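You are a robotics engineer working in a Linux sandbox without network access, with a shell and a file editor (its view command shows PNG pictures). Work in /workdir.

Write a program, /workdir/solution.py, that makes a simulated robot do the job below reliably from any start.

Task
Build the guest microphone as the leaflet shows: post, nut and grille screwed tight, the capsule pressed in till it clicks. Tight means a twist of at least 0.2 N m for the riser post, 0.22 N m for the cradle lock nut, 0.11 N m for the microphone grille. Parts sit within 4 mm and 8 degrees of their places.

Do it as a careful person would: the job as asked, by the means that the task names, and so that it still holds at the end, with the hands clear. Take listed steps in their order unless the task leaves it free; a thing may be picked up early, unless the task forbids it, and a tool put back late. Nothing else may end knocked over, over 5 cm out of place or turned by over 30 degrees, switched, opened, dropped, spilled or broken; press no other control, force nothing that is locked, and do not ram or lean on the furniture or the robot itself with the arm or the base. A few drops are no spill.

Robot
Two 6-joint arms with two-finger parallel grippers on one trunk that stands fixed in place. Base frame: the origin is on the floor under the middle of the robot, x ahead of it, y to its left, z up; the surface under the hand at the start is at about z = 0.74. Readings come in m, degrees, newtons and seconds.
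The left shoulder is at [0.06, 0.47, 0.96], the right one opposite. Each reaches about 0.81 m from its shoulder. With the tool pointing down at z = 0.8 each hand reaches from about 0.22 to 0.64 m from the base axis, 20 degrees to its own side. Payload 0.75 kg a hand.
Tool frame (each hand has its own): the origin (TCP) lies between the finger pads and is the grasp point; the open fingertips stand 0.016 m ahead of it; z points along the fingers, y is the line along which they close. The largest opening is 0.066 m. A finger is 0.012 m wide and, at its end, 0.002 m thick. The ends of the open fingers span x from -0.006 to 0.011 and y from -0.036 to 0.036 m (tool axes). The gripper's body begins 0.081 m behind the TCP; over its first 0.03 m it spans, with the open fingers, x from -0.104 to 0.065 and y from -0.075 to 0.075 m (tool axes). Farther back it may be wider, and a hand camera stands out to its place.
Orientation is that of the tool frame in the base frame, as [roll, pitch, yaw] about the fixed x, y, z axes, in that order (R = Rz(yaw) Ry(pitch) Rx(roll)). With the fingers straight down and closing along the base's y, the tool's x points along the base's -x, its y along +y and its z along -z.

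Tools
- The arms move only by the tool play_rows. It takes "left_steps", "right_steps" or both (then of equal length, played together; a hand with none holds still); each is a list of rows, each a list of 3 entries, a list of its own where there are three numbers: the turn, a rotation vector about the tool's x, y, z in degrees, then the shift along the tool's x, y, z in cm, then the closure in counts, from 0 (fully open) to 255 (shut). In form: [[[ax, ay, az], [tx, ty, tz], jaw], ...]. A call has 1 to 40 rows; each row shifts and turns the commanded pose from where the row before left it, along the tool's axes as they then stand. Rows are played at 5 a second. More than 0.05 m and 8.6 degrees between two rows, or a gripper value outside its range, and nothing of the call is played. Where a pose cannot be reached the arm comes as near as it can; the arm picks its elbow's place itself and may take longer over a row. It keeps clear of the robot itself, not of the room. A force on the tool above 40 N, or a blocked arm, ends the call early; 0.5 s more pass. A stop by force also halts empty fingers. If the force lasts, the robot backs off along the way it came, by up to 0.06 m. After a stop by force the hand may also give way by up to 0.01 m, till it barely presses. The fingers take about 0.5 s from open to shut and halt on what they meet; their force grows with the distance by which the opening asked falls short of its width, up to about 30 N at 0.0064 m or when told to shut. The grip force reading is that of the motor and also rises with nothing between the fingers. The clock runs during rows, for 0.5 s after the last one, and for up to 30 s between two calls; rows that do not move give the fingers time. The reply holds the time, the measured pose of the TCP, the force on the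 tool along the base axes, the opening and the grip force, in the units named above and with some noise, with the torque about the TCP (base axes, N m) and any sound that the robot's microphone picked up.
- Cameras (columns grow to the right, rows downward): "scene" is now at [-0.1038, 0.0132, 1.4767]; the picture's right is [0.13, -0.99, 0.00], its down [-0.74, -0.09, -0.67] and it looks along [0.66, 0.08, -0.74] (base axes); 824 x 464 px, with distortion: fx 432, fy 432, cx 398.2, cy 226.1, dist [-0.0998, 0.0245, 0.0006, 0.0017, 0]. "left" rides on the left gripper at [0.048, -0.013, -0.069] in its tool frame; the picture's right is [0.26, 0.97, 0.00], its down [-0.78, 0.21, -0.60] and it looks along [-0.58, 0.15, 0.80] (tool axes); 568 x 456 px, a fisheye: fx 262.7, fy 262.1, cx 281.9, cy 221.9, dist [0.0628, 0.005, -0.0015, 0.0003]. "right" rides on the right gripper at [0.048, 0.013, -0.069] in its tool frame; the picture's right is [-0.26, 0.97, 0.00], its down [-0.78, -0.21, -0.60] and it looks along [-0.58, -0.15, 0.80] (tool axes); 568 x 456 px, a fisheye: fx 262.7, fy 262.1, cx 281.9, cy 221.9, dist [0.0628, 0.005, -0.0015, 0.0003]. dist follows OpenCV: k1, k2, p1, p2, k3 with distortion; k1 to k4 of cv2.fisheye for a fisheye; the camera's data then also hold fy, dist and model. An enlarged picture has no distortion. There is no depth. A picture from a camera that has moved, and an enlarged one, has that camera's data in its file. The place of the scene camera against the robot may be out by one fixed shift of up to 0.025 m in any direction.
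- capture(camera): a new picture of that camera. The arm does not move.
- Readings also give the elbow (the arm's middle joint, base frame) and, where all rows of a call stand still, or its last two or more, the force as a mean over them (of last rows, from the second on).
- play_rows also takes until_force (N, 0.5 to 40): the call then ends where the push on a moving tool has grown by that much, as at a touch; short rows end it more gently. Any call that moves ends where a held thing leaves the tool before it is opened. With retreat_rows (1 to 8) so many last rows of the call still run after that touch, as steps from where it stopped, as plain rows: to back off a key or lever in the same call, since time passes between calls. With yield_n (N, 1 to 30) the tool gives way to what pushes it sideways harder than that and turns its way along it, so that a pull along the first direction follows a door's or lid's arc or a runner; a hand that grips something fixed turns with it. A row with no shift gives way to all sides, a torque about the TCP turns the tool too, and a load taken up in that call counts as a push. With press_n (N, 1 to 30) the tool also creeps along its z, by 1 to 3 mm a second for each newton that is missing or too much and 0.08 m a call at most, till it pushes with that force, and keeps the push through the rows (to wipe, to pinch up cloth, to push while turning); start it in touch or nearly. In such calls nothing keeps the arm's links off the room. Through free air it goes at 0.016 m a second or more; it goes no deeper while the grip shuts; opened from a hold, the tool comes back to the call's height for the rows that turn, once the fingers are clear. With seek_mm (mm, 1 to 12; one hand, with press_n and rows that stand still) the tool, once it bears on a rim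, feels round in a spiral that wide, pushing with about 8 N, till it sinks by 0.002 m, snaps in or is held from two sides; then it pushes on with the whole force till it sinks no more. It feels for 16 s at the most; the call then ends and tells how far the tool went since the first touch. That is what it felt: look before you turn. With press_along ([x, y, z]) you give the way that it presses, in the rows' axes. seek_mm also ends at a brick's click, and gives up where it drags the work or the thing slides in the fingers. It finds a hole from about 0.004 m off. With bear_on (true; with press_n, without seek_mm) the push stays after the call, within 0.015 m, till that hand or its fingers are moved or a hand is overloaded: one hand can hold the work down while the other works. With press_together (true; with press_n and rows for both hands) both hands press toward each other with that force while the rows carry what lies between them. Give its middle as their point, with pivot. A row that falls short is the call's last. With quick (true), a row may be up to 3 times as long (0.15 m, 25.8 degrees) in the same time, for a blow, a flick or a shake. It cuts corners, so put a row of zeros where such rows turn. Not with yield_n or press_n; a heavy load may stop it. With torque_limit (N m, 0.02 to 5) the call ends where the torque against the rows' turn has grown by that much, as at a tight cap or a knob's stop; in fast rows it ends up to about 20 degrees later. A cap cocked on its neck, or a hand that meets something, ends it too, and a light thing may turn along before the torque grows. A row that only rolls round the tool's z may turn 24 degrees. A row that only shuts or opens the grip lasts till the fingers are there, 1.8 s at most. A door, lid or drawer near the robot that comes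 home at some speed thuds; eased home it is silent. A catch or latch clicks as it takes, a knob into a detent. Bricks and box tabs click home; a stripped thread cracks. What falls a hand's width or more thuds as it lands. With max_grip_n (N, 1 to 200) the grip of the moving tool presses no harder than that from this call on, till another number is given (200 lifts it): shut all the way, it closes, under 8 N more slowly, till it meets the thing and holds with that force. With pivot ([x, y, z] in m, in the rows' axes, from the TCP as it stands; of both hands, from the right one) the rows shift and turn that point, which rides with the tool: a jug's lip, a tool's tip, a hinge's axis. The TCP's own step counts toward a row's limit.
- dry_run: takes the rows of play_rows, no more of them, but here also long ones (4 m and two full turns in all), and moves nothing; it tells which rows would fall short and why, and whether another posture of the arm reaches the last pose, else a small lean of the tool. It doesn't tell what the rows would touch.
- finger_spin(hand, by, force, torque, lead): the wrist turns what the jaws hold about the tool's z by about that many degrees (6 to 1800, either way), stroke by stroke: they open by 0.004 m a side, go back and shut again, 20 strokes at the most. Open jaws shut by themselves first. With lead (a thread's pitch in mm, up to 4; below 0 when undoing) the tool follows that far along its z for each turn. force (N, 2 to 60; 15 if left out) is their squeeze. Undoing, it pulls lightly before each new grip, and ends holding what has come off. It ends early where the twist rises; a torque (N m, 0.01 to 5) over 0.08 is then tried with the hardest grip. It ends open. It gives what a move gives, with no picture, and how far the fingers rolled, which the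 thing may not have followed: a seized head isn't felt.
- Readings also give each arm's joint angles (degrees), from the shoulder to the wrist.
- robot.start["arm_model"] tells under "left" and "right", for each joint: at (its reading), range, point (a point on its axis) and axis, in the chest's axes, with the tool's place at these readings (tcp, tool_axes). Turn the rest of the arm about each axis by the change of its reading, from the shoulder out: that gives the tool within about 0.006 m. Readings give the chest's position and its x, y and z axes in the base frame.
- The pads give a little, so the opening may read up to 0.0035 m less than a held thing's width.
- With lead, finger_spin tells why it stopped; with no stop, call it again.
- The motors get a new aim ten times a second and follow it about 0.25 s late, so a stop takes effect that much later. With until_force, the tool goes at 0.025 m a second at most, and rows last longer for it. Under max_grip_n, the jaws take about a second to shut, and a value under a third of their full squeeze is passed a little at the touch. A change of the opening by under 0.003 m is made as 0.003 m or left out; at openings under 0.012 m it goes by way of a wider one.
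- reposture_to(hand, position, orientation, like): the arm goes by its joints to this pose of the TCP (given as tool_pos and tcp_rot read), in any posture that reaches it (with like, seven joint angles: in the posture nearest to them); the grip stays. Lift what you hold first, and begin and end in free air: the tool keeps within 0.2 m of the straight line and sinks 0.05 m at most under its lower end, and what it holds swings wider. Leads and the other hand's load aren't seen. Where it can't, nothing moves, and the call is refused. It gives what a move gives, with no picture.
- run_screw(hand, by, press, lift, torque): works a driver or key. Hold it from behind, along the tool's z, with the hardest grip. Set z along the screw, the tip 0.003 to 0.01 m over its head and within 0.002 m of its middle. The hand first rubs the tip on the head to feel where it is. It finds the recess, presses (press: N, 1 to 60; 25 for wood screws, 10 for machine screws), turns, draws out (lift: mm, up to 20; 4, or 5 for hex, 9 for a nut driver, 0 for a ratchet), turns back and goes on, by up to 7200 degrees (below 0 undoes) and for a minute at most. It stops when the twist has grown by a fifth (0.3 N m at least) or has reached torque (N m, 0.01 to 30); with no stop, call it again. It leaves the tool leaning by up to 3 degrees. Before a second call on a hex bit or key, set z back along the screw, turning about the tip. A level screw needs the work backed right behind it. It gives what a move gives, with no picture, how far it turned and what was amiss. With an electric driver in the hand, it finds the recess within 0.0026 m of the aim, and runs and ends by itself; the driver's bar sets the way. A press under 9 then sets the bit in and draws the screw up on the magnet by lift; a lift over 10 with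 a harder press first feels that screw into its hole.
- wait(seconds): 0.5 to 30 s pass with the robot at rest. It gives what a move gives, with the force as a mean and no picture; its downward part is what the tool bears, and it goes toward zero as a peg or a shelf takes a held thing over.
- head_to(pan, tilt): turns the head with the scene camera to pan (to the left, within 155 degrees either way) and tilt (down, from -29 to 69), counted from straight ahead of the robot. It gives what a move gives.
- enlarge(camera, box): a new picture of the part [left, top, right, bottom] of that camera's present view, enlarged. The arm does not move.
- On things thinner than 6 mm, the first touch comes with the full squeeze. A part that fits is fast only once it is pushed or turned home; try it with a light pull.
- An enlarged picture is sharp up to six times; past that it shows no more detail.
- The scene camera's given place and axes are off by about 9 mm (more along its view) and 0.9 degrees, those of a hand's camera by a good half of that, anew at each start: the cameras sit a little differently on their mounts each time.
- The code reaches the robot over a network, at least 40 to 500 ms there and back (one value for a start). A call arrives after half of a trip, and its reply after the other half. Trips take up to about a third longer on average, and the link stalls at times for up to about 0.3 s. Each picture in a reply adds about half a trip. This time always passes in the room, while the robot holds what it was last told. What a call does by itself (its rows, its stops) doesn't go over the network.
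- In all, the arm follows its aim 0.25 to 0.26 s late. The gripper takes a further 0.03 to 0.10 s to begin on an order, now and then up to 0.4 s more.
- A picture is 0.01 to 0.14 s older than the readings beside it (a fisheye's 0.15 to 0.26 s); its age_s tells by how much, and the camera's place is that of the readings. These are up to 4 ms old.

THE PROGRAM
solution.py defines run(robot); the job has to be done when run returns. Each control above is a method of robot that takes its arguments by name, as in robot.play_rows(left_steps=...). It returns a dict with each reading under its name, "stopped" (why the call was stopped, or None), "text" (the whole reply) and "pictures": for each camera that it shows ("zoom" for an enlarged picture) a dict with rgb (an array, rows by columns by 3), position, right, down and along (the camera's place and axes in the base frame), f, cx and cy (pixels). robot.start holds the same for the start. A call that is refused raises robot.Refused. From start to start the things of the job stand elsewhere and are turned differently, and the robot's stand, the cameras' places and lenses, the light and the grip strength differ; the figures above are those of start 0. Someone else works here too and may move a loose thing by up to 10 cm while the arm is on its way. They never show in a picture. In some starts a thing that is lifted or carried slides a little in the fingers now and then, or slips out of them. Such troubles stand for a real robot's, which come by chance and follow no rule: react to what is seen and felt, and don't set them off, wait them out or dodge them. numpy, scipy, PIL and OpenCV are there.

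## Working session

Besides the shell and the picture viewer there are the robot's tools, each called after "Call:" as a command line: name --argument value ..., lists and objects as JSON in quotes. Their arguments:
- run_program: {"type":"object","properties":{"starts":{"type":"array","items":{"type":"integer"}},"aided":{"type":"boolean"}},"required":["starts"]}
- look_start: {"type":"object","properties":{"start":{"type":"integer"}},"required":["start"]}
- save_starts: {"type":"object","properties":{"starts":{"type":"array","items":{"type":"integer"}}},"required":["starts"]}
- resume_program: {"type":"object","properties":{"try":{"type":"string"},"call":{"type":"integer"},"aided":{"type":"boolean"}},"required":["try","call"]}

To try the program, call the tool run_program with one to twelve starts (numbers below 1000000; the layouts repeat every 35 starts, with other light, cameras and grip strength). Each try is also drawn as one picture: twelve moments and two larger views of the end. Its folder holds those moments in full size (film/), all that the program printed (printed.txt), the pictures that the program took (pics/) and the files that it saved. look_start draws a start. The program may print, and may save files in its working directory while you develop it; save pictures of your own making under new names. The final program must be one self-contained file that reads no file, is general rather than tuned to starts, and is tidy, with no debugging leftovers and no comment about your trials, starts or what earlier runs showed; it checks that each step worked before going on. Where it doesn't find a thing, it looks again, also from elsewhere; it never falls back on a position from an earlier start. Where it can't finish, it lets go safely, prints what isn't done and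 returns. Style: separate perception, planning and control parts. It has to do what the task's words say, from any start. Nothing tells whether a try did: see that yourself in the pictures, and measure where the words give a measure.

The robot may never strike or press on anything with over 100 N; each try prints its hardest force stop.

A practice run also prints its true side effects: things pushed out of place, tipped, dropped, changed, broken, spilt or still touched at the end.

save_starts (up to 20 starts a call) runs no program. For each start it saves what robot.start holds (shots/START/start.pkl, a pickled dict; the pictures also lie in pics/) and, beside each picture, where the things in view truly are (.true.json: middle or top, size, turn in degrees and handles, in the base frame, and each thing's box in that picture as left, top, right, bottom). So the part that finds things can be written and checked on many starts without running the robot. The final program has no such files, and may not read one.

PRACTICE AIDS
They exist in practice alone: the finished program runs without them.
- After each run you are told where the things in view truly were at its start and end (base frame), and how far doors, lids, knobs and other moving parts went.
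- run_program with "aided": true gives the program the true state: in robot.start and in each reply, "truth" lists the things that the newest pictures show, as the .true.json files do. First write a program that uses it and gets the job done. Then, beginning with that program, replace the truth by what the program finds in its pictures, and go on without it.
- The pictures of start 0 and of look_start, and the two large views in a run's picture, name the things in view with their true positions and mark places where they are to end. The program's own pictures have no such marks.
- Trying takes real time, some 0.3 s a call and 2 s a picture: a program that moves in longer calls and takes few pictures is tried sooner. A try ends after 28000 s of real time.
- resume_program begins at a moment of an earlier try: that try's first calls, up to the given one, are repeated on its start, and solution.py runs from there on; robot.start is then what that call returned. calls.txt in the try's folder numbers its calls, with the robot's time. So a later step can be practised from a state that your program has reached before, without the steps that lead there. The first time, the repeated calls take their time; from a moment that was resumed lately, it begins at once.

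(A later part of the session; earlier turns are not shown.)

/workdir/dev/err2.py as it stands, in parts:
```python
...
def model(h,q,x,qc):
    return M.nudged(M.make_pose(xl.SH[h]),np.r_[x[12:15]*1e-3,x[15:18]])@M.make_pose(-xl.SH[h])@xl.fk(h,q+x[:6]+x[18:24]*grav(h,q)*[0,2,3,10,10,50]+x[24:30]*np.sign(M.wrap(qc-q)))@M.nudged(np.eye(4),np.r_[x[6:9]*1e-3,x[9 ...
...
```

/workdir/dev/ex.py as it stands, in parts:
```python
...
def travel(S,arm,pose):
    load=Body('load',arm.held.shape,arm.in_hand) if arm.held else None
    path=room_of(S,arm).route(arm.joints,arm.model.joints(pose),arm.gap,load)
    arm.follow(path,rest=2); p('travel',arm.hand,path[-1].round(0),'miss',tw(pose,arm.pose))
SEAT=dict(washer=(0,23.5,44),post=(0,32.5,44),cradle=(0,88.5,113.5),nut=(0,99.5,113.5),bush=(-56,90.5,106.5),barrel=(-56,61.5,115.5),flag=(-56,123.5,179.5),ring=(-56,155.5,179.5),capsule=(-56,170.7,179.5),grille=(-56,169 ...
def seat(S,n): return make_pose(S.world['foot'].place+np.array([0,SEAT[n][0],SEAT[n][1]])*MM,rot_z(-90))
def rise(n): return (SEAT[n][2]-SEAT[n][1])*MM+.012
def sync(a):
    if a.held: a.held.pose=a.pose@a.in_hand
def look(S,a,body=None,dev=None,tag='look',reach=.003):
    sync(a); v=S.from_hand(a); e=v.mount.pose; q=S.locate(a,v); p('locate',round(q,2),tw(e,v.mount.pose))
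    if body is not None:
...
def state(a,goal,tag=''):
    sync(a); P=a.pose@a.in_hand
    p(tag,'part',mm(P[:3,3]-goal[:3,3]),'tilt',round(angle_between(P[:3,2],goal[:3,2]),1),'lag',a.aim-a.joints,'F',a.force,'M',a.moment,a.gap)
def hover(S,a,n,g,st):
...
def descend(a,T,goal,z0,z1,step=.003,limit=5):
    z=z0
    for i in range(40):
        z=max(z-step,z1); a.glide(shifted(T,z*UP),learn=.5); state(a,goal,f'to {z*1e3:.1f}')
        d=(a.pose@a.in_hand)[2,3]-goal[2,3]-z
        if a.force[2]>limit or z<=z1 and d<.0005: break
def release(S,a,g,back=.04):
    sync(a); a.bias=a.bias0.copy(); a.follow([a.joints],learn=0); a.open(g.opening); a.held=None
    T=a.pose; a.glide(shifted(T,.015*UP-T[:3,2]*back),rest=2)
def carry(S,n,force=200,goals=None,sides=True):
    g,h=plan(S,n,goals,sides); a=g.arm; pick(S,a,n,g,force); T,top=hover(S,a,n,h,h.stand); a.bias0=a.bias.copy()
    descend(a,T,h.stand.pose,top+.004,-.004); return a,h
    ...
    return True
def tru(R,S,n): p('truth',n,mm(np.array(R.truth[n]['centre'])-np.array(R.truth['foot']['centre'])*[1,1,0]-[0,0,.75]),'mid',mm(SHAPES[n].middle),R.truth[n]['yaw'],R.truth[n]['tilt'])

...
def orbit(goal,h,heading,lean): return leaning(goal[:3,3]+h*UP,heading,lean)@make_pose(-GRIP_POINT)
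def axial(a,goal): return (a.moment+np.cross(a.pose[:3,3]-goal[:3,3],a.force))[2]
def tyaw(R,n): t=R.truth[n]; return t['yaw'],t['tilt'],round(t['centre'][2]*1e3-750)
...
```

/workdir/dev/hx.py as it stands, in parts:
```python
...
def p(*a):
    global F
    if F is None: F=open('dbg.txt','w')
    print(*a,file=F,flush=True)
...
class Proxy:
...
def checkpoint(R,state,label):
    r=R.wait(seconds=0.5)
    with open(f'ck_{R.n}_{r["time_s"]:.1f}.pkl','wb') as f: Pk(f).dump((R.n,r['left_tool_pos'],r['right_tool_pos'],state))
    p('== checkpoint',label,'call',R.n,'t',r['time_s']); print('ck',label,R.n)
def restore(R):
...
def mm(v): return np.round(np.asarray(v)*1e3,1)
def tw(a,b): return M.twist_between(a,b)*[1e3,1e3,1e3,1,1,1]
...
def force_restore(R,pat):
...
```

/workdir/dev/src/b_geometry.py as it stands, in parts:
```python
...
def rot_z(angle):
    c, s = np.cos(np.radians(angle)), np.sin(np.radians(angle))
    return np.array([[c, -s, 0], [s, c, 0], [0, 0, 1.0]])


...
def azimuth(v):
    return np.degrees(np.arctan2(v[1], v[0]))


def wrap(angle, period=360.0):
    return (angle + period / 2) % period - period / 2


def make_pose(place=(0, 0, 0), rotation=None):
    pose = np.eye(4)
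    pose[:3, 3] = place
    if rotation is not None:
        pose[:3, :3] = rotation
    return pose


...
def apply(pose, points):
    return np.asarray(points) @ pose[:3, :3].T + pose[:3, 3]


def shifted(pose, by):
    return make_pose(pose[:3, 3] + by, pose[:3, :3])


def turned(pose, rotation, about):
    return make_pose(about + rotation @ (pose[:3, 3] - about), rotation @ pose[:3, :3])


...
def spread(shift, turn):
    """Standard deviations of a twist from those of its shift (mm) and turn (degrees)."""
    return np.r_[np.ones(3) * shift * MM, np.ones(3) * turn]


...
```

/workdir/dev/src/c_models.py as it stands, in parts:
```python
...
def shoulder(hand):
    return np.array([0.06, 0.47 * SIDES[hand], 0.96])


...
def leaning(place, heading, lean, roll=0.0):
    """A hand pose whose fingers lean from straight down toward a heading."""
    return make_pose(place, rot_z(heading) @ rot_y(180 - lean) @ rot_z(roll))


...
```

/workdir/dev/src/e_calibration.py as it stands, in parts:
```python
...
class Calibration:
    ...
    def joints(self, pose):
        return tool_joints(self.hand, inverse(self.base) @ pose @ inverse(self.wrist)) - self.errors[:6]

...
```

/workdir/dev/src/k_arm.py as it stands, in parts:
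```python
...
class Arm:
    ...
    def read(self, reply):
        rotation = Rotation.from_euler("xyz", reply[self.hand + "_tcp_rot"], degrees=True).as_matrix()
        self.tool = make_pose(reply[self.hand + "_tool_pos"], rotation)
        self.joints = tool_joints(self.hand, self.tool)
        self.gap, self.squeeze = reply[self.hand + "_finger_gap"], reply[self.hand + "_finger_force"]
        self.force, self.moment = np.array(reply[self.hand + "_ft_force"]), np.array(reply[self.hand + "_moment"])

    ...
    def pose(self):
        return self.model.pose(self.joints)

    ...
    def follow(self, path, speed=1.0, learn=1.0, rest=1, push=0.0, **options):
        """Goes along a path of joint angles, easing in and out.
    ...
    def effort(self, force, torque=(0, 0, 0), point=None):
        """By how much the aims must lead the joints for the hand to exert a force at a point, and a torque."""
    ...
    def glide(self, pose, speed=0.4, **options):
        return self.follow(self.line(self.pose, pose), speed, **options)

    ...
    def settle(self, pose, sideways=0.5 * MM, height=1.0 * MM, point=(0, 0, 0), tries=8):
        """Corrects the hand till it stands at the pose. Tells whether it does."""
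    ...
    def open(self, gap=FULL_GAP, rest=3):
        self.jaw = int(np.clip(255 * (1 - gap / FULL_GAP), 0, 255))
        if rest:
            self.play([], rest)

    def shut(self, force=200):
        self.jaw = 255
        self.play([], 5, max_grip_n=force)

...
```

Call:
resume_program --try "023_start1" --call 413 --aided true

```text
start 1: the program ran to its end; ended at 748 s after 44 calls; force stops 0; side effects: none; picture: runs/026_start1/film.png
truly, at the start (base frame, m): red damping washer middle [0.437, 0.155, 0.754], turned -72.0 degrees; grey shock cradle middle [0.385, 0.301, 0.759], turned -90.0 degrees; red cradle bush middle [0.575, 0.292, 0.762], turned -12.0 degrees; microphone barrel middle [0.505, -0.136, 0.809], turned -90.0 degrees; teal station flag middle [0.351, -0.199, 0.766], turned 57.0 degrees; yellow marker ring middle [0.358, -0.409, 0.755], turned -116.0 degrees; foam windscreen middle [0.644, 0.12, 0.772], turned -108.0 degrees; riser post middle [0.573, 0.202, 0.761], turned -12.0 degrees; cradle lock nut middle [0.453, 0.212, 0.756], turned -151.0 degrees; microphone capsule middle [0.396, -0.055, 0.762], turned -3.0 degrees; microphone grille middle [0.481, -0.363, 0.774], turned -2.0 degrees; beige parts board middle [0.465, -0.015, 0.76], turned -90.0 degrees; cast microphone foot middle [0.505, -0.015, 0.772], turned -90.0 degrees
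truly, at the end (base frame, m): red damping washer middle [0.505, -0.014, 0.778], turned -11.0 degrees; grey shock cradle middle [0.385, 0.301, 0.759], turned -90.0 degrees; microphone barrel middle [0.505, -0.136, 0.809], turned -90.0 degrees; teal station flag middle [0.351, -0.199, 0.766], turned 57.0 degrees; yellow marker ring middle [0.358, -0.409, 0.755], turned -116.0 degrees; foam windscreen middle [0.644, 0.12, 0.772], turned -108.0 degrees; riser post middle [0.504, -0.014, 0.823], turned 30.0 degrees; cradle lock nut middle [0.453, 0.212, 0.756], turned -151.0 degrees; microphone capsule middle [0.396, -0.055, 0.762], turned -3.0 degrees; microphone grille middle [0.481, -0.363, 0.774], turned -2.0 degrees; cast microphone foot middle [0.504, -0.014, 0.772], turned -91.0 degrees; beige parts board middle [0.465, -0.015, 0.76], turned -90.0 degrees
```

```bash
cd /workdir; d=$(ls -d runs/* | tail -1); echo $d; cut -c1-190 $d/dbg.txt; tail -2 $d/printed.txt
```

```text
runs/026_start1
rep 0 False 12.5 0.0206 ([32.0, -10.0, -90.0], array([504., -15.]))
8.6 0.5 0.25 [ 2.7 -4.7 -2. ] [-0.3  0.4 -0.1 -0.3  0.9  1. ] 0.0202 [32.0, -10.0, -90.0] [504. -15.]
4.5 0.43 0.29 [ 1.4 -3.1  0.5] [-0.2 -0.3 -0.6 -0.2  1.   1. ] 0.0206 [32.0, -10.0, -90.0] [504. -15.]
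0.4 0.32 0.2 [ 3.4 -3.  -0.6] [-0.1 -0.4 -0.5 -0.2  0.9  0.8] 0.0211 [32.0, -10.0, -90.0] [504. -15.]
-3.7 0.32 0.22 [ 3.  -3.4 -2.7] [-0.5 -0.1 -0.3 -0.2  0.6  0.4] 0.0211 [32.0, -10.0, -90.0] [504. -15.]
time_s: 707.3
left_tool_pos: [0.506, -0.0052, 0.8023]
left_tcp_rot: [-174.9, 41.5, 135.0]
left_ft_fo ['stopped', 'text', 'time_s', 'chest position', 'chest axes', 'head pan, tilt', 'truth', 'pictures']
rep 1 False 11.5 0.0302 ([31.0, -10.0, -90.0], array([504., -14.]))
7.5 0.22 0.17 [ 2.  -3.3 -0.1] [-0.   0.2 -1.9 -0.3  0.7  0.8] 0.0302 [31.0, -11.0, -90.0] [504. -14.]
3.2 0.18 0.21 [ 3.5 -4.2 -1. ] [ 0.9 -0.6  0.4 -0.7  0.4  0.6] 0.0209 [31.0, -11.0, -91.0] [504. -14.]
-0.5 0.36 0.16 [ 3.1 -3.5 -2.4] [ 0.7 -0.5  0.3 -0.4  0.3  0.5] 0.0211 [31.0, -11.0, -91.0] [504. -14.]
-3.9 0.29 0.23 [ 2.5 -3.  -4.3] [-0.1 -0.1  0.3 -0.2  0.2  0.9] 0.0214 [31.0, -11.0, -91.0] [504. -14.]
rep 2 False 10.5 0.0199 ([31.0, -11.0, -91.0], array([504., -14.]))
7.1 0.48 0.27 [ 0.7 -2.   0.4] [ 0.5 -0.1 -0.  -0.4  0.7  1.4] 0.0202 [30.0, -11.0, -91.0] [504. -14.]
3.2 0.4 0.2 [ 0.  -0.1  1.4] [ 0.3 -0.1 -0.2 -0.3  0.6  1.4] 0.0206 [30.0, -11.0, -91.0] [504. -14.]
-1.0 0.35 0.28 [ 1.2 -2.   0.5] [ 0.1  0.1 -0.7 -0.1  0.6  1.1] 0.0211 [30.0, -11.0, -91.0] [504. -14.]
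-5.1 0.32 0.27 [ 1.6 -2.2 -1.8] [-0.6  0.6 -0.3  0.1  0.5  0.8] 0.0211 [30.0, -11.0, -91.0] [504. -14.]
```

```bash
cd /workdir; tail -1 runs/026_start1/calls.txt; cat > solution.py <<'E'
import sys; sys.path.insert(0,'/workdir/dev')
from ex import *
import ex
def run(robot):
    R=Proxy(robot); S=force_restore(R,'017_start1/ck_312*'); W=S.world
    n='post'; a=S.arms['left']; goal=seat(S,n); c=azimuth(goal[:3,3]-shoulder(a.hand))
    def path(x,y): return [a.model.joints(orbit(goal,h,c+d,lean)) for d in np.linspace(x,y,int(abs(x-y)/5)+2)[1:]]
    def ys(): return [tyaw(R,k)[0] for k in ('post','washer','foot')]
    a.open(.04)
    try: a.glide(shifted(a.pose,.005*UP))
    except Trouble: pass
    x0=wrap(tyaw(R,n)[0]-65.5+20,45)-20
    lean=45; h=.012; a.follow(path(azimuth(a.pose[:3,2])-c,x0-4)); h=.009; T=orbit(goal,h,c+x0,lean); a.glide(T,.8); ok=a.settle(T,.8*MM,.6*MM,GRIP_POINT,5); a.shut(); p(ok,x0,a.gap,ys())
    x=x0
    for d in [4]*11+[-4]*12:
        a.follow(path(x,x+d),.8,learn=0,rest=0,push=a.effort(-1*UP)); x+=d
        p(round(azimuth(a.pose[:3,2])-c,1),round(axial(a,goal),2),round(-a.moment@a.pose[:3,2]/np.cos(np.radians(lean)),2),a.force,tw(orbit(goal,h,c+x,lean),a.pose).round(1),a.gap,*ys())
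E
```

```text
457 747.7 s play_rows
```

Call:
resume_program --try "023_start1" --call 413 --aided true

```text
start 1: the program ran to its end; ended at 727 s after 33 calls; force stops 0; side effects: gm post is still touched; picture: runs/027_start1/film.png
truly, at the start (base frame, m): red damping washer middle [0.437, 0.155, 0.754], turned -72.0 degrees; grey shock cradle middle [0.385, 0.301, 0.759], turned -90.0 degrees; red cradle bush middle [0.575, 0.292, 0.762], turned -12.0 degrees; microphone barrel middle [0.505, -0.136, 0.809], turned -90.0 degrees; teal station flag middle [0.351, -0.199, 0.766], turned 57.0 degrees; yellow marker ring middle [0.358, -0.409, 0.755], turned -116.0 degrees; foam windscreen middle [0.644, 0.12, 0.772], turned -108.0 degrees; riser post middle [0.573, 0.202, 0.761], turned -12.0 degrees; cradle lock nut middle [0.453, 0.212, 0.756], turned -151.0 degrees; microphone capsule middle [0.396, -0.055, 0.762], turned -3.0 degrees; microphone grille middle [0.481, -0.363, 0.774], turned -2.0 degrees; beige parts board middle [0.465, -0.015, 0.76], turned -90.0 degrees; cast microphone foot middle [0.505, -0.015, 0.772], turned -90.0 degrees
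truly, at the end (base frame, m): red damping washer middle [0.505, -0.015, 0.778], turned -9.0 degrees; grey shock cradle middle [0.385, 0.301, 0.759], turned -90.0 degrees; red cradle bush middle [0.575, 0.292, 0.762], turned -12.0 degrees; microphone barrel middle [0.505, -0.136, 0.809], turned -90.0 degrees; teal station flag middle [0.351, -0.199, 0.766], turned 57.0 degrees; yellow marker ring middle [0.358, -0.409, 0.755], turned -116.0 degrees; foam windscreen middle [0.644, 0.12, 0.772], turned -108.0 degrees; riser post middle [0.505, -0.015, 0.823], turned 33.0 degrees; cradle lock nut middle [0.453, 0.212, 0.756], turned -151.0 degrees; microphone capsule middle [0.396, -0.055, 0.762], turned -3.0 degrees; microphone grille middle [0.481, -0.363, 0.774], turned -2.0 degrees; cast microphone foot middle [0.505, -0.015, 0.772], turned -90.0 degrees; beige parts board middle [0.465, -0.015, 0.76], turned -90.0 degrees
```

```bash
cd /workdir; d=$(ls -d runs/* | tail -1); echo $d; cut -c1-190 $d/dbg.txt; tail -2 $d/printed.txt
```

```text
runs/027_start1
False -33.5 0.0209 [32.0, -10.0, -90.0]
-29.9 -0.27 -0.19 [1.1 1.6 1.3] [-0.3 -0.2  0.9  0.3 -0.8 -1.3] 0.0209 32.0 -10.0 -90.0
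-25.8 -0.3 -0.14 [1.5 0.3 0.7] [-0.1 -0.8  0.9  0.3 -0.4 -0.7] 0.0209 32.0 -10.0 -90.0
-21.6 -0.33 -0.08 [ 3.2 -1.4  0.2] [ 0.1 -1.   1.1  0.1 -0.6 -0.6] 0.0214 32.0 -9.0 -90.0
-17.9 -0.35 -0.16 [ 2.1 -1.9 -0.1] [ 0.2 -0.9  1.   0.1 -0.7 -1.1] 0.0214 32.0 -9.0 -90.0
-14.1 -0.33 -0.17 [ 1.7 -0.2  0.4] [ 0.1 -0.7  1.   0.3 -0.5 -1.2] 0.0216 33.0 -9.0 -90.0
-9.6 -0.28 -0.11 [ 5.8 -5.3 -1.5] [-0.1 -0.2  1.   0.2 -0.5 -0.6] 0.0216 33.0 -9.0 -90.0
-6.1 -0.26 -0.14 [ 6.  -4.8 -1.5] [ 0.3 -0.7  0.8 -0.  -0.3 -0.8] 0.0214 33.0 -9.0 -90.0
-1.7 -0.16 0.02 [ 4.4 -3.5 -1. ] [ 0.1 -0.3  0.7 -0.2 -0.  -0.1] 0.0214 33.0 -9.0 -90.0
2.0 -0.04 0.02 [ 1.2 -1.3 -3. ] [-0.1  0.4  0.7 -0.3  0.  -0.3] 0.0211 33.0 -9.0 -90.0
5.8 -0.09 -0.16 [-1.   1.7  0.9] [-0.7  0.7  0.9 -0.2  0.1 -0.5] 0.0211 33.0 -9.0 -90.0
9.7 -0.33 -0.15 [-1.4  5.   1.5] [-1.2  1.   1.  -0.1  0.1 -0.6] 0.0209 33.0 -9.0 -90.0
6.3 0.04 -0.1 [-7.8  9.5  9.5] [-0.7  0.4  0.6  0.   0.4  0.1] 0.0211 33.0 -9.0 -90.0
2.2 0.2 0.03 [-2.2  1.8  7.5] [ 0.1 -0.1  0.2 -0.4  0.4  0.3] 0.0211 33.0 -9.0 -90.0
-1.2 0.32 0.12 [-2.3  2.5  2. ] [-0.1 -0.   0.2 -0.3  0.4  0.7] 0.0214 33.0 -9.0 -90.0
-5.8 0.31 0.09 [-2.2  2.   0.4] [-0.6  0.4 -0.  -0.3  0.3  0.2] 0.0216 33.0 -9.0 -90.0
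-9.6 0.23 0.08 [-5.9  6.   2.4] [-0.7  0.7 -0.1 -0.3  0.4  0.4] 0.0216 33.0 -9.0 -90.0
-13.2 0.22 0.06 [-4.3  3.1  1.9] [-1.1  1.3  0.2 -0.3  0.2  0.6] 0.0216 33.0 -9.0 -90.0
-17.3 0.16 -0.0 [-4.1  4.   1.3] [-1.3  2.   0.2  0.   0.2  0.4] 0.0214 33.0 -9.0 -90.0
-20.9 0.22 0.05 [-5.7  4.9  3.2] [-1.2  2.3  0.1  0.2  0.   0.6] 0.0211 33.0 -9.0 -90.0
-25.4 0.27 -0.01 [-6.8  6.2  2.9] [-0.7  1.6 -0.2  0.1  0.   0.1] 0.0211 33.0 -9.0 -90.0
-29.5 0.14 0.04 [-5.9  5.6  0.8] [-0.6  1.3 -0.4  0.2 -0.1 -0.1] 0.0204 33.0 -9.0 -90.0
-33.2 0.48 0.25 [-5.7  3.2  0.9] [-0.5  0.6 -0.3  0.1  0.3  0.6] 0.0202 33.0 -9.0 -90.0
-37.1 0.53 0.31 [-5.1  3.1  0.4] [-0.4  0.2 -0.5  0.1  0.7  1.1] 0.0204 33.0 -9.0 -90.0
```

```bash
cd /workdir
tail -1 runs/022_start1/calls.txt; cat > solution.py <<'E'
import sys; sys.path.insert(0,'/workdir/dev')
from ex import *
import ex
def run(robot):
    R=Proxy(robot); S=force_restore(R,'021_start1/ck_494*'); W=S.world
    n='cradle'; a=S.arms['left']; goal=seat(S,n); a.open(.05)
    def ys(): return [tyaw(R,k)[0] for k in ('nut','post','cradle','foot')],mm(R.truth['foot']['centre'][:2])
    a.glide(shifted(a.pose,.04*UP),rest=2); W['nut'].pose=seat(S,'nut')
    W[n].pose=turned(goal,rot_z(-27),goal[:3,3]); look(S,a,W[n],spread(1,[1,1,4]),'cr'); p(azimuth(W[n].pose[:3,0]),ys())
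    c=azimuth(goal[:3,3]-shoulder('left')); T=leaning(apply(W[n].pose,[-.05,0,.007]),c-25,30)@make_pose(-GRIP_POINT)
    travel(S,a,shifted(T,.025*UP)); a.glide(T); a.settle(T,1*MM,1*MM); a.shut(15); p(a.gap)
    for k in range(1,8):
        P=turned(T,rot_z(4*k),W[n].place); a.glide(P,learn=0,rest=0); p(k,tw(P,a.pose).round(1),a.force,round(axial(a,goal),2),*ys())
    a.open(.05); a.glide(shifted(a.pose,.03*UP),rest=2); W[n].pose=goal; look(S,a,W[n],spread(1,[1,1,8]),'cr'); p(azimuth(W[n].pose[:3,0]),ys())
    checkpoint(R,S,'cradle turned')
E
```

```text
517 1026.3 s play_rows
```

Call:
resume_program --try "022_start1" --call 517 --aided true

```text
start 1: the program ran to its end; ended at 1050 s after 17 calls; force stops 0; side effects: none; picture: runs/028_start1/film.png
truly, at the start (base frame, m): red damping washer middle [0.437, 0.155, 0.754], turned -72.0 degrees; grey shock cradle middle [0.385, 0.301, 0.759], turned -90.0 degrees; red cradle bush middle [0.575, 0.292, 0.762], turned -12.0 degrees; microphone barrel middle [0.505, -0.136, 0.809], turned -90.0 degrees; teal station flag middle [0.351, -0.199, 0.766], turned 57.0 degrees; yellow marker ring middle [0.358, -0.409, 0.755], turned -116.0 degrees; foam windscreen middle [0.644, 0.12, 0.772], turned -108.0 degrees; riser post middle [0.573, 0.202, 0.761], turned -12.0 degrees; cradle lock nut middle [0.453, 0.212, 0.756], turned -151.0 degrees; microphone capsule middle [0.396, -0.055, 0.762], turned -3.0 degrees; microphone grille middle [0.481, -0.363, 0.774], turned -2.0 degrees; beige parts board middle [0.465, -0.015, 0.76], turned -90.0 degrees; cast microphone foot middle [0.505, -0.015, 0.772], turned -90.0 degrees
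truly, at the end (base frame, m): red damping washer middle [0.504, -0.015, 0.778], turned -10.0 degrees; grey shock cradle middle [0.503, -0.019, 0.848], turned -100.0 degrees; red cradle bush middle [0.575, 0.292, 0.762], turned -12.0 degrees; microphone barrel middle [0.505, -0.136, 0.809], turned -90.0 degrees; teal station flag middle [0.351, -0.199, 0.766], turned 57.0 degrees; yellow marker ring middle [0.358, -0.409, 0.755], turned -116.0 degrees; foam windscreen middle [0.644, 0.12, 0.772], turned -108.0 degrees; riser post middle [0.504, -0.014, 0.823], turned 53.0 degrees; cradle lock nut middle [0.504, -0.014, 0.856], turned 118.0 degrees; microphone capsule middle [0.396, -0.055, 0.762], turned -3.0 degrees; microphone grille middle [0.481, -0.363, 0.774], turned -2.0 degrees; cast microphone foot middle [0.504, -0.014, 0.772], turned -91.0 degrees; beige parts board middle [0.465, -0.015, 0.76], turned -90.0 degrees; microphone leaflet middle [0.847, 0.317, 0.873], turned -92.0 degrees
ck cradle turned 17
```

```bash
cd /workdir; d=$(ls -d runs/* | tail -1); echo $d; cut -c1-190 $d/dbg.txt; tail -2 $d/printed.txt
```

```text
runs/028_start1
locate 0.66 [ 1.13  0.24 -0.25 -0.05  0.11 -0.14]
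   cradle 0.69 [-0.1  0.1  0.2] tilt 0.5
-117.46366354793143 ([101.0, 39.0, -117.0, -91.0], array([504., -14.]))
travel left [-37.  48.  54. -23.  55.  42.] miss [ 4.01 -2.31 11.55 -0.82 -0.78 -0.03]
0.0391
1 [ 1.5  0.  -3.6  0.3 -0.1 -0.3] [ 7.3 -6.1 -0.9] -0.6 [101.0, 39.0, -117.0, -91.0] [504. -14.]
2 [ 3.   0.4 -3.8  0.1 -0.2  0.7] [ 8.4 -6.5 -2.4] -0.45 [103.0, 40.0, -115.0, -91.0] [504. -14.]
3 [ 4.6  0.5 -3.7  0.  -0.4  0.6] [ 8.9 -7.4 -2.2] -0.51 [104.0, 40.0, -114.0, -91.0] [504. -14.]
4 [ 5.2  1.  -3.1  0.1 -0.2  0.8] [11.1 -8.8 -3.8] -0.66 [107.0, 43.0, -111.0, -91.0] [504. -14.]
5 [ 5.3  1.5 -3.1  0.3 -0.1  0.8] [ 8.8 -7.3 -1.7] -0.53 [110.0, 46.0, -108.0, -91.0] [504. -14.]
6 [ 5.6  1.9 -3.1  0.6 -0.   0.6] [ 5.6 -5.6 -1.6] -0.31 [113.0, 49.0, -104.0, -91.0] [504. -14.]
7 [ 5.1  2.5 -3.1  0.4  0.1  0.9] [ 7.  -6.7 -1.5] -0.26 [118.0, 53.0, -100.0, -91.0] [504. -14.]
locate 0.58 [ 0.94 -0.09  0.09  0.03  0.12 -0.07]
   cradle 0.66 [ 0.5 -0.3  0.3] tilt 0.9
-100.152645577538 ([118.0, 53.0, -100.0, -91.0], array([504., -14.]))
== checkpoint cradle turned call 17 t 1049.6
ck cradle turned 17
```

```bash
cd /workdir
python - <<'E'
s=open('dev/ex.py').read()
s=s.replace("def seat(S,n): return make_pose(","""def seat(S,n):
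    W=S.world
    if SEAT[n][0]:
        yaw=azimuth(W['cradle'].pose[:3,0]); xy=W['barrel'].middle if 'barrel' in W.built else W['bush'].middle if 'bush' in W.built else apply(W['cradle'].pose,[.056,0,0])
        return make_pose([xy[0],xy[1],.75+SEAT[n][1]*MM],rot_z(yaw))
    return make_pose(""")
s=s.replace("""def tru(R,S,n): p('truth',n,""","""def tru(R,S,n): p('truth',n,""")
s=s.replace("a.glide(shifted(T,z*UP),learn=.5); state(a,goal,f'to {z*1e3:.1f}')","a.glide(shifted(T,z*UP),learn=.5); (z<.004 or a.force[2]>3) and state(a,goal,f'to {z*1e3:.1f}')")
s=s.replace("for i in range(40):\n        z=max(z-step,z1)","for i in range(40):\n        z=max(z-(step if z<.012 or i<4 else 2*step),z1)")
s=s.replace("""'lag',a.aim-a.joints,'F',a.force,'M',a.moment,a.gap)""","""'F',a.force,a.gap)""")
open('dev/ex.py','w').write(s)
E
cat > solution.py <<'E'
import sys; sys.path.insert(0,'/workdir/dev')
from ex import *
import ex
def park(S,a): travel(S,a,leaning([.30,.42*SIDES[a.hand],1.07],0,0))
def run(robot):
    R=Proxy(robot); S=restore(R); W=S.world; R.n=534
    for n in ('bush','barrel','flag','ring','capsule'):
        for i in range(3):
            goals=[(turned(seat(S,n),rot_z(0),seat(S,n)[:3,3]),0)]
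            a,h=carry(S,n,12 if n in('bush','ring','flag') else 200,goals)
            if h.stand.final and n=='capsule': break
            release(S,a,h); look(S,a,W[n],tag='after'); tru(R,S,n); p(mm(W[n].place-h.stand.pose[:3,3]))
            if h.stand.final: break
        if n=='capsule': S.h=h.pose,h.opening,a.hand
        else: W.built.append(n); park(S,a)
        checkpoint(R,S,n)
E
```

```text
(no output)
```

Call:
resume_program --try "028_start1" --call 534 --aided true

```text
start 1: the program crashed; ended at 1183 s after 86 calls; force stops 0; side effects: none; picture: runs/029_start1/film.png
truly, at the start (base frame, m): red damping washer middle [0.437, 0.155, 0.754], turned -72.0 degrees; grey shock cradle middle [0.385, 0.301, 0.759], turned -90.0 degrees; red cradle bush middle [0.575, 0.292, 0.762], turned -12.0 degrees; microphone barrel middle [0.505, -0.136, 0.809], turned -90.0 degrees; teal station flag middle [0.351, -0.199, 0.766], turned 57.0 degrees; yellow marker ring middle [0.358, -0.409, 0.755], turned -116.0 degrees; foam windscreen middle [0.644, 0.12, 0.772], turned -108.0 degrees; riser post middle [0.573, 0.202, 0.761], turned -12.0 degrees; cradle lock nut middle [0.453, 0.212, 0.756], turned -151.0 degrees; microphone capsule middle [0.396, -0.055, 0.762], turned -3.0 degrees; microphone grille middle [0.481, -0.363, 0.774], turned -2.0 degrees; beige parts board middle [0.465, -0.015, 0.76], turned -90.0 degrees; cast microphone foot middle [0.505, -0.015, 0.772], turned -90.0 degrees
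truly, at the end (base frame, m): red damping washer middle [0.504, -0.014, 0.778], turned -10.0 degrees; grey shock cradle middle [0.503, -0.019, 0.848], turned -98.0 degrees; red cradle bush middle [0.496, -0.069, 0.853], turned -39.0 degrees; microphone barrel middle [0.497, -0.068, 0.87], turned -76.0 degrees; teal station flag middle [0.466, -0.23, 0.766], turned 0.0 degrees; yellow marker ring middle [0.358, -0.409, 0.755], turned -116.0 degrees; foam windscreen middle [0.644, 0.12, 0.772], turned -108.0 degrees; riser post middle [0.504, -0.014, 0.823], turned 55.0 degrees; cradle lock nut middle [0.504, -0.014, 0.856], turned 119.0 degrees; microphone capsule middle [0.396, -0.055, 0.762], turned -3.0 degrees; microphone grille middle [0.481, -0.363, 0.774], turned -2.0 degrees
ck bush 564
ck barrel 590
ck flag 620
Traceback (most recent call last):
  File "solution.py", line 10, in run
    a,h=carry(S,n,12 if n in('bush','ring','flag') else 200,goals)
        ~~~~~^^^^^^^^^^^^^^^^^^^^^^^^^^^^^^^^^^^^^^^^^^^^^^^^^^^^^
  File "/workdir/dev/ex.py", line 70, in carry
    g,h=plan(S,n,goals,sides); a=g.arm; pick(S,a,n,g,force); T,top=hover(S,a,n,h,h.stand); a.bias0=a.bias.copy()
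        ~~~~^^^^^^^^^^^^^^^^^
  File "/workdir/dev/ex.py", line 37, in plan
    g,h=plan_move(start,goals,side_stands(W,rooms,n) if sides else [])
    ^^^
TypeError: cannot unpack non-iterable NoneType object
```

```bash
cd /workdir; d=$(ls -d runs/* | tail -1); echo $d; grep -v '^locate' $d/dbg.txt | cut -c1-150; tail -2 $d/printed.txt
```

```text
runs/029_start1
restored /workdir/runs/028_start1/ck_17_1049.6.pkl 0.33166247903550766
plan bush left 0.9 final True [484.  -67.6 840.5] [0. 0. 1.] cost 1.0 1.2 lean 55 cam -0.8 at [ 0.   0.  21.5] [-42.  50.  63. -63.  32.  76.]
travel left [ -3.  39. 100. -89.  44. 125.] miss [ 8.38  7.24 17.35  0.41 -3.41  0.55]
   bush 0.81 [-0.4  0.2  0.4] tilt 0.0
at True [ 0.25  0.22 -0.58  0.1   0.05 -0.08]
gap 0.0298 6.4 [ 0.84  0.21  1.32 -0.16 -0.46  0.31]
   bush 0.53 [ 2.8 -7.4 -0.3] tilt 1.4
gap 0.0274 in hand [-2.83 -2.38  6.97  0.91 -0.72 -0.81]
travel left [-42.  46.  64. -57.  34.  70.] miss [-8.08 -6.03 -4.58  0.44  0.8  -0.5 ]
   bush 0.58 [ 6.6  3.1 -4.9] tilt 5.0
hover True part [ 0.3 -0.3 20.1] tilt 0.2 F [ 3.1 -2.4 -0.8] 0.0271
to 8.0 part [ 1.  -2.1 16. ] tilt 0.7 F [-3.5  3.5  6.4] 0.0271
   bush 0.4 [-0.3  3.9 -0.2] tilt 3.1
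truth bush [ -8. -57. 112.] mid [ 0.   0.  12.5] -36.0 24
[ 0.7  1.9 15.8]
travel left [-10. -19. 107.  -2.  92. -13.] miss [-7.54 -2.76 14.07 -0.03 -1.15 -0.01]
== checkpoint bush call 564 t 1095.7
plan barrel right 1.5 final True [484.6 -66.3 811.5] [0. 0. 1.] cost 0.9 0.5 lean 75 cam 1.0 at [ 0.  0. 88.] [ 27.  37.  97. 106.  52.  47.]
travel right [ 23.  34. 111. 123.  51.  31.] miss [-4.1   7.19 -4.52  0.2   0.58  1.56]
   barrel 0.74 [ 0. -0.  0.] tilt 0.0
at True [ 0.38  0.17  0.27  0.03 -0.13 -0.04]
gap 0.031 33.2 [ 0.37  0.27  0.37 -0.   -0.2   0.07]
   barrel 0.8 [-0.  -0.4  0.4] tilt 0.1
gap 0.031 in hand [-0.19 -0.39 -0.84  0.   -0.12  0.28]
travel right [27. 28. 96. 99. 50. 59.] miss [-2.64 -0.78 -0.16 -0.21 -0.02  0.36]
   barrel 0.81 [-0.3  0.2  0.1] tilt 0.2
hover True part [-0.2 -0.2 57. ] tilt 0.1 F [ 0.3  0.9 -1.5] 0.031
to 49.0 part [ 1.6  0.4 54. ] tilt 0.6 F [ 0.3 -0.3  4.1] 0.031
to 46.0 part [ 1.6  0.7 53.7] tilt 0.8 F [-1.2 -2.1  6.9] 0.031
   barrel 0.39 [  3.1 -21.8  -0.2] tilt 8.3
truth barrel [ -8. -54. 120.] mid [ 0.  0. 59.] -77.0 0
[  4.6 -21.1  53.5]
travel right [ 10. -20. 108.   0.  90.  12.] miss [-1.95 -1.52  1.47  0.95 -0.95  0.17]
== checkpoint barrel call 590 t 1136.6
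plan flag right 0.2 final True [488.6 -96.5 873.5] [0. 0. 1.] cost 1.0 0.6 lean 45 cam -0.7 at [ 0.  0. 18.] [ 29.  31.  88.  55.  42. -85.]
travel right [ 65.  30. 112. -54.  59. 137.] miss [-0.69  4.24  0.38 -0.65 -1.    0.21]
   flag 0.94 [ 0.2 -0.  -0.1] tilt 0.0
at True [-0.42 -0.82 -0.5  -0.02 -0.14 -0.02]
gap 0.0494 9.7 [-0.44  0.37 -0.43  0.21  0.07  0.15]
   flag 0.88 [0.1 0.1 0.4] tilt 0.2
gap 0.0494 in hand [-1.02 -0.04 -0.12  0.17 -0.02  0.16]
travel right [ 29.  25.  82.  46.  50. -73.] miss [-3.8  -1.52  1.02  0.17 -0.36  0.61]
   flag 0.9 [ 0.   0.1 -0. ] tilt 0.2
hover False part [ 1.  -0.8 60.5] tilt 0.3 F [0.9 0.4 0.6] 0.0494
to 51.0 part [ 0.4  2.  55.5] tilt 0.7 F [-0.5 -0.4  3.4] 0.0494
to 48.0 part [ 1.   1.6 54.3] tilt 0.7 F [ 0.  -1.2  6.9] 0.0494
   # 616 play_rows ['heard: thud']
   flag 0.32 [  0.2 -12.9  -0. ] tilt 3.3
truth flag [ -38. -216.   16.] mid [ 0.  0. 16.] 0.0 0
[  1.2 -11.2  54.3]
travel right [ 10. -20. 108.   0.  90.  12.] miss [-1.43 -0.65  2.29  0.66 -1.35 -0.2 ]
== checkpoint flag call 620 t 1182.9
    ^^^
TypeError: cannot unpack non-iterable NoneType object
```

```bash
cd /workdir; ls; ls dev dev/src; wc -l dev/src/*.py dev/*.py; ls runs
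```

```text
dev
pics
runs
shots
solution.py
start0
dev:
P.json
__pycache__
ba0.py
ba1.py
ba_005_start1.pkl
ba_005_start19.pkl
ba_005_start4.pkl
ba_006_start1.pkl
ba_006_start18.pkl
ba_006_start2.pkl
dv.py
err.pkl
err.py
err2.py
ex.py
hx.py
shapes0.py
show1.py
src
t1.py
t2.py
t3.py
t4.py
t5.py
t6.py
t7.py
v
xl.py

dev/src:
a_head.py
b_geometry.py
c_models.py
d_vision.py
e_calibration.py
g_sight.py
h_paths.py
i_grasps.py
k_arm.py
   20 dev/src/a_head.py
  264 dev/src/b_geometry.py
  214 dev/src/c_models.py
  227 dev/src/d_vision.py
   96 dev/src/e_calibration.py
   90 dev/src/g_sight.py
   71 dev/src/h_paths.py
  141 dev/src/i_grasps.py
  131 dev/src/k_arm.py
   53 dev/ba0.py
   87 dev/ba1.py
   28 dev/dv.py
   21 dev/err.py
   23 dev/err2.py
  111 dev/ex.py
   74 dev/hx.py
   46 dev/shapes0.py
   17 dev/show1.py
   20 dev/t1.py
   23 dev/t2.py
   22 dev/t3.py
   18 dev/t4.py
    8 dev/t5.py
   10 dev/t6.py
   11 dev/t7.py
   75 dev/xl.py
 1901 total
002_start1
003_start1
004_start1
005_start1
005_start19
005_start4
006_start1
006_start18
006_start2
007_start1
007_start2
008_start2
009_start1
009_start2
010_start1
011_start1
012_start1
013_start1
014_start1
015_start1
016_start1
017_start1
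018_start1
019_start1
020_start1
021_start1
022_start1
023_start1
024_start1
025_start1
026_start1
027_start1
028_start1
029_start1
```

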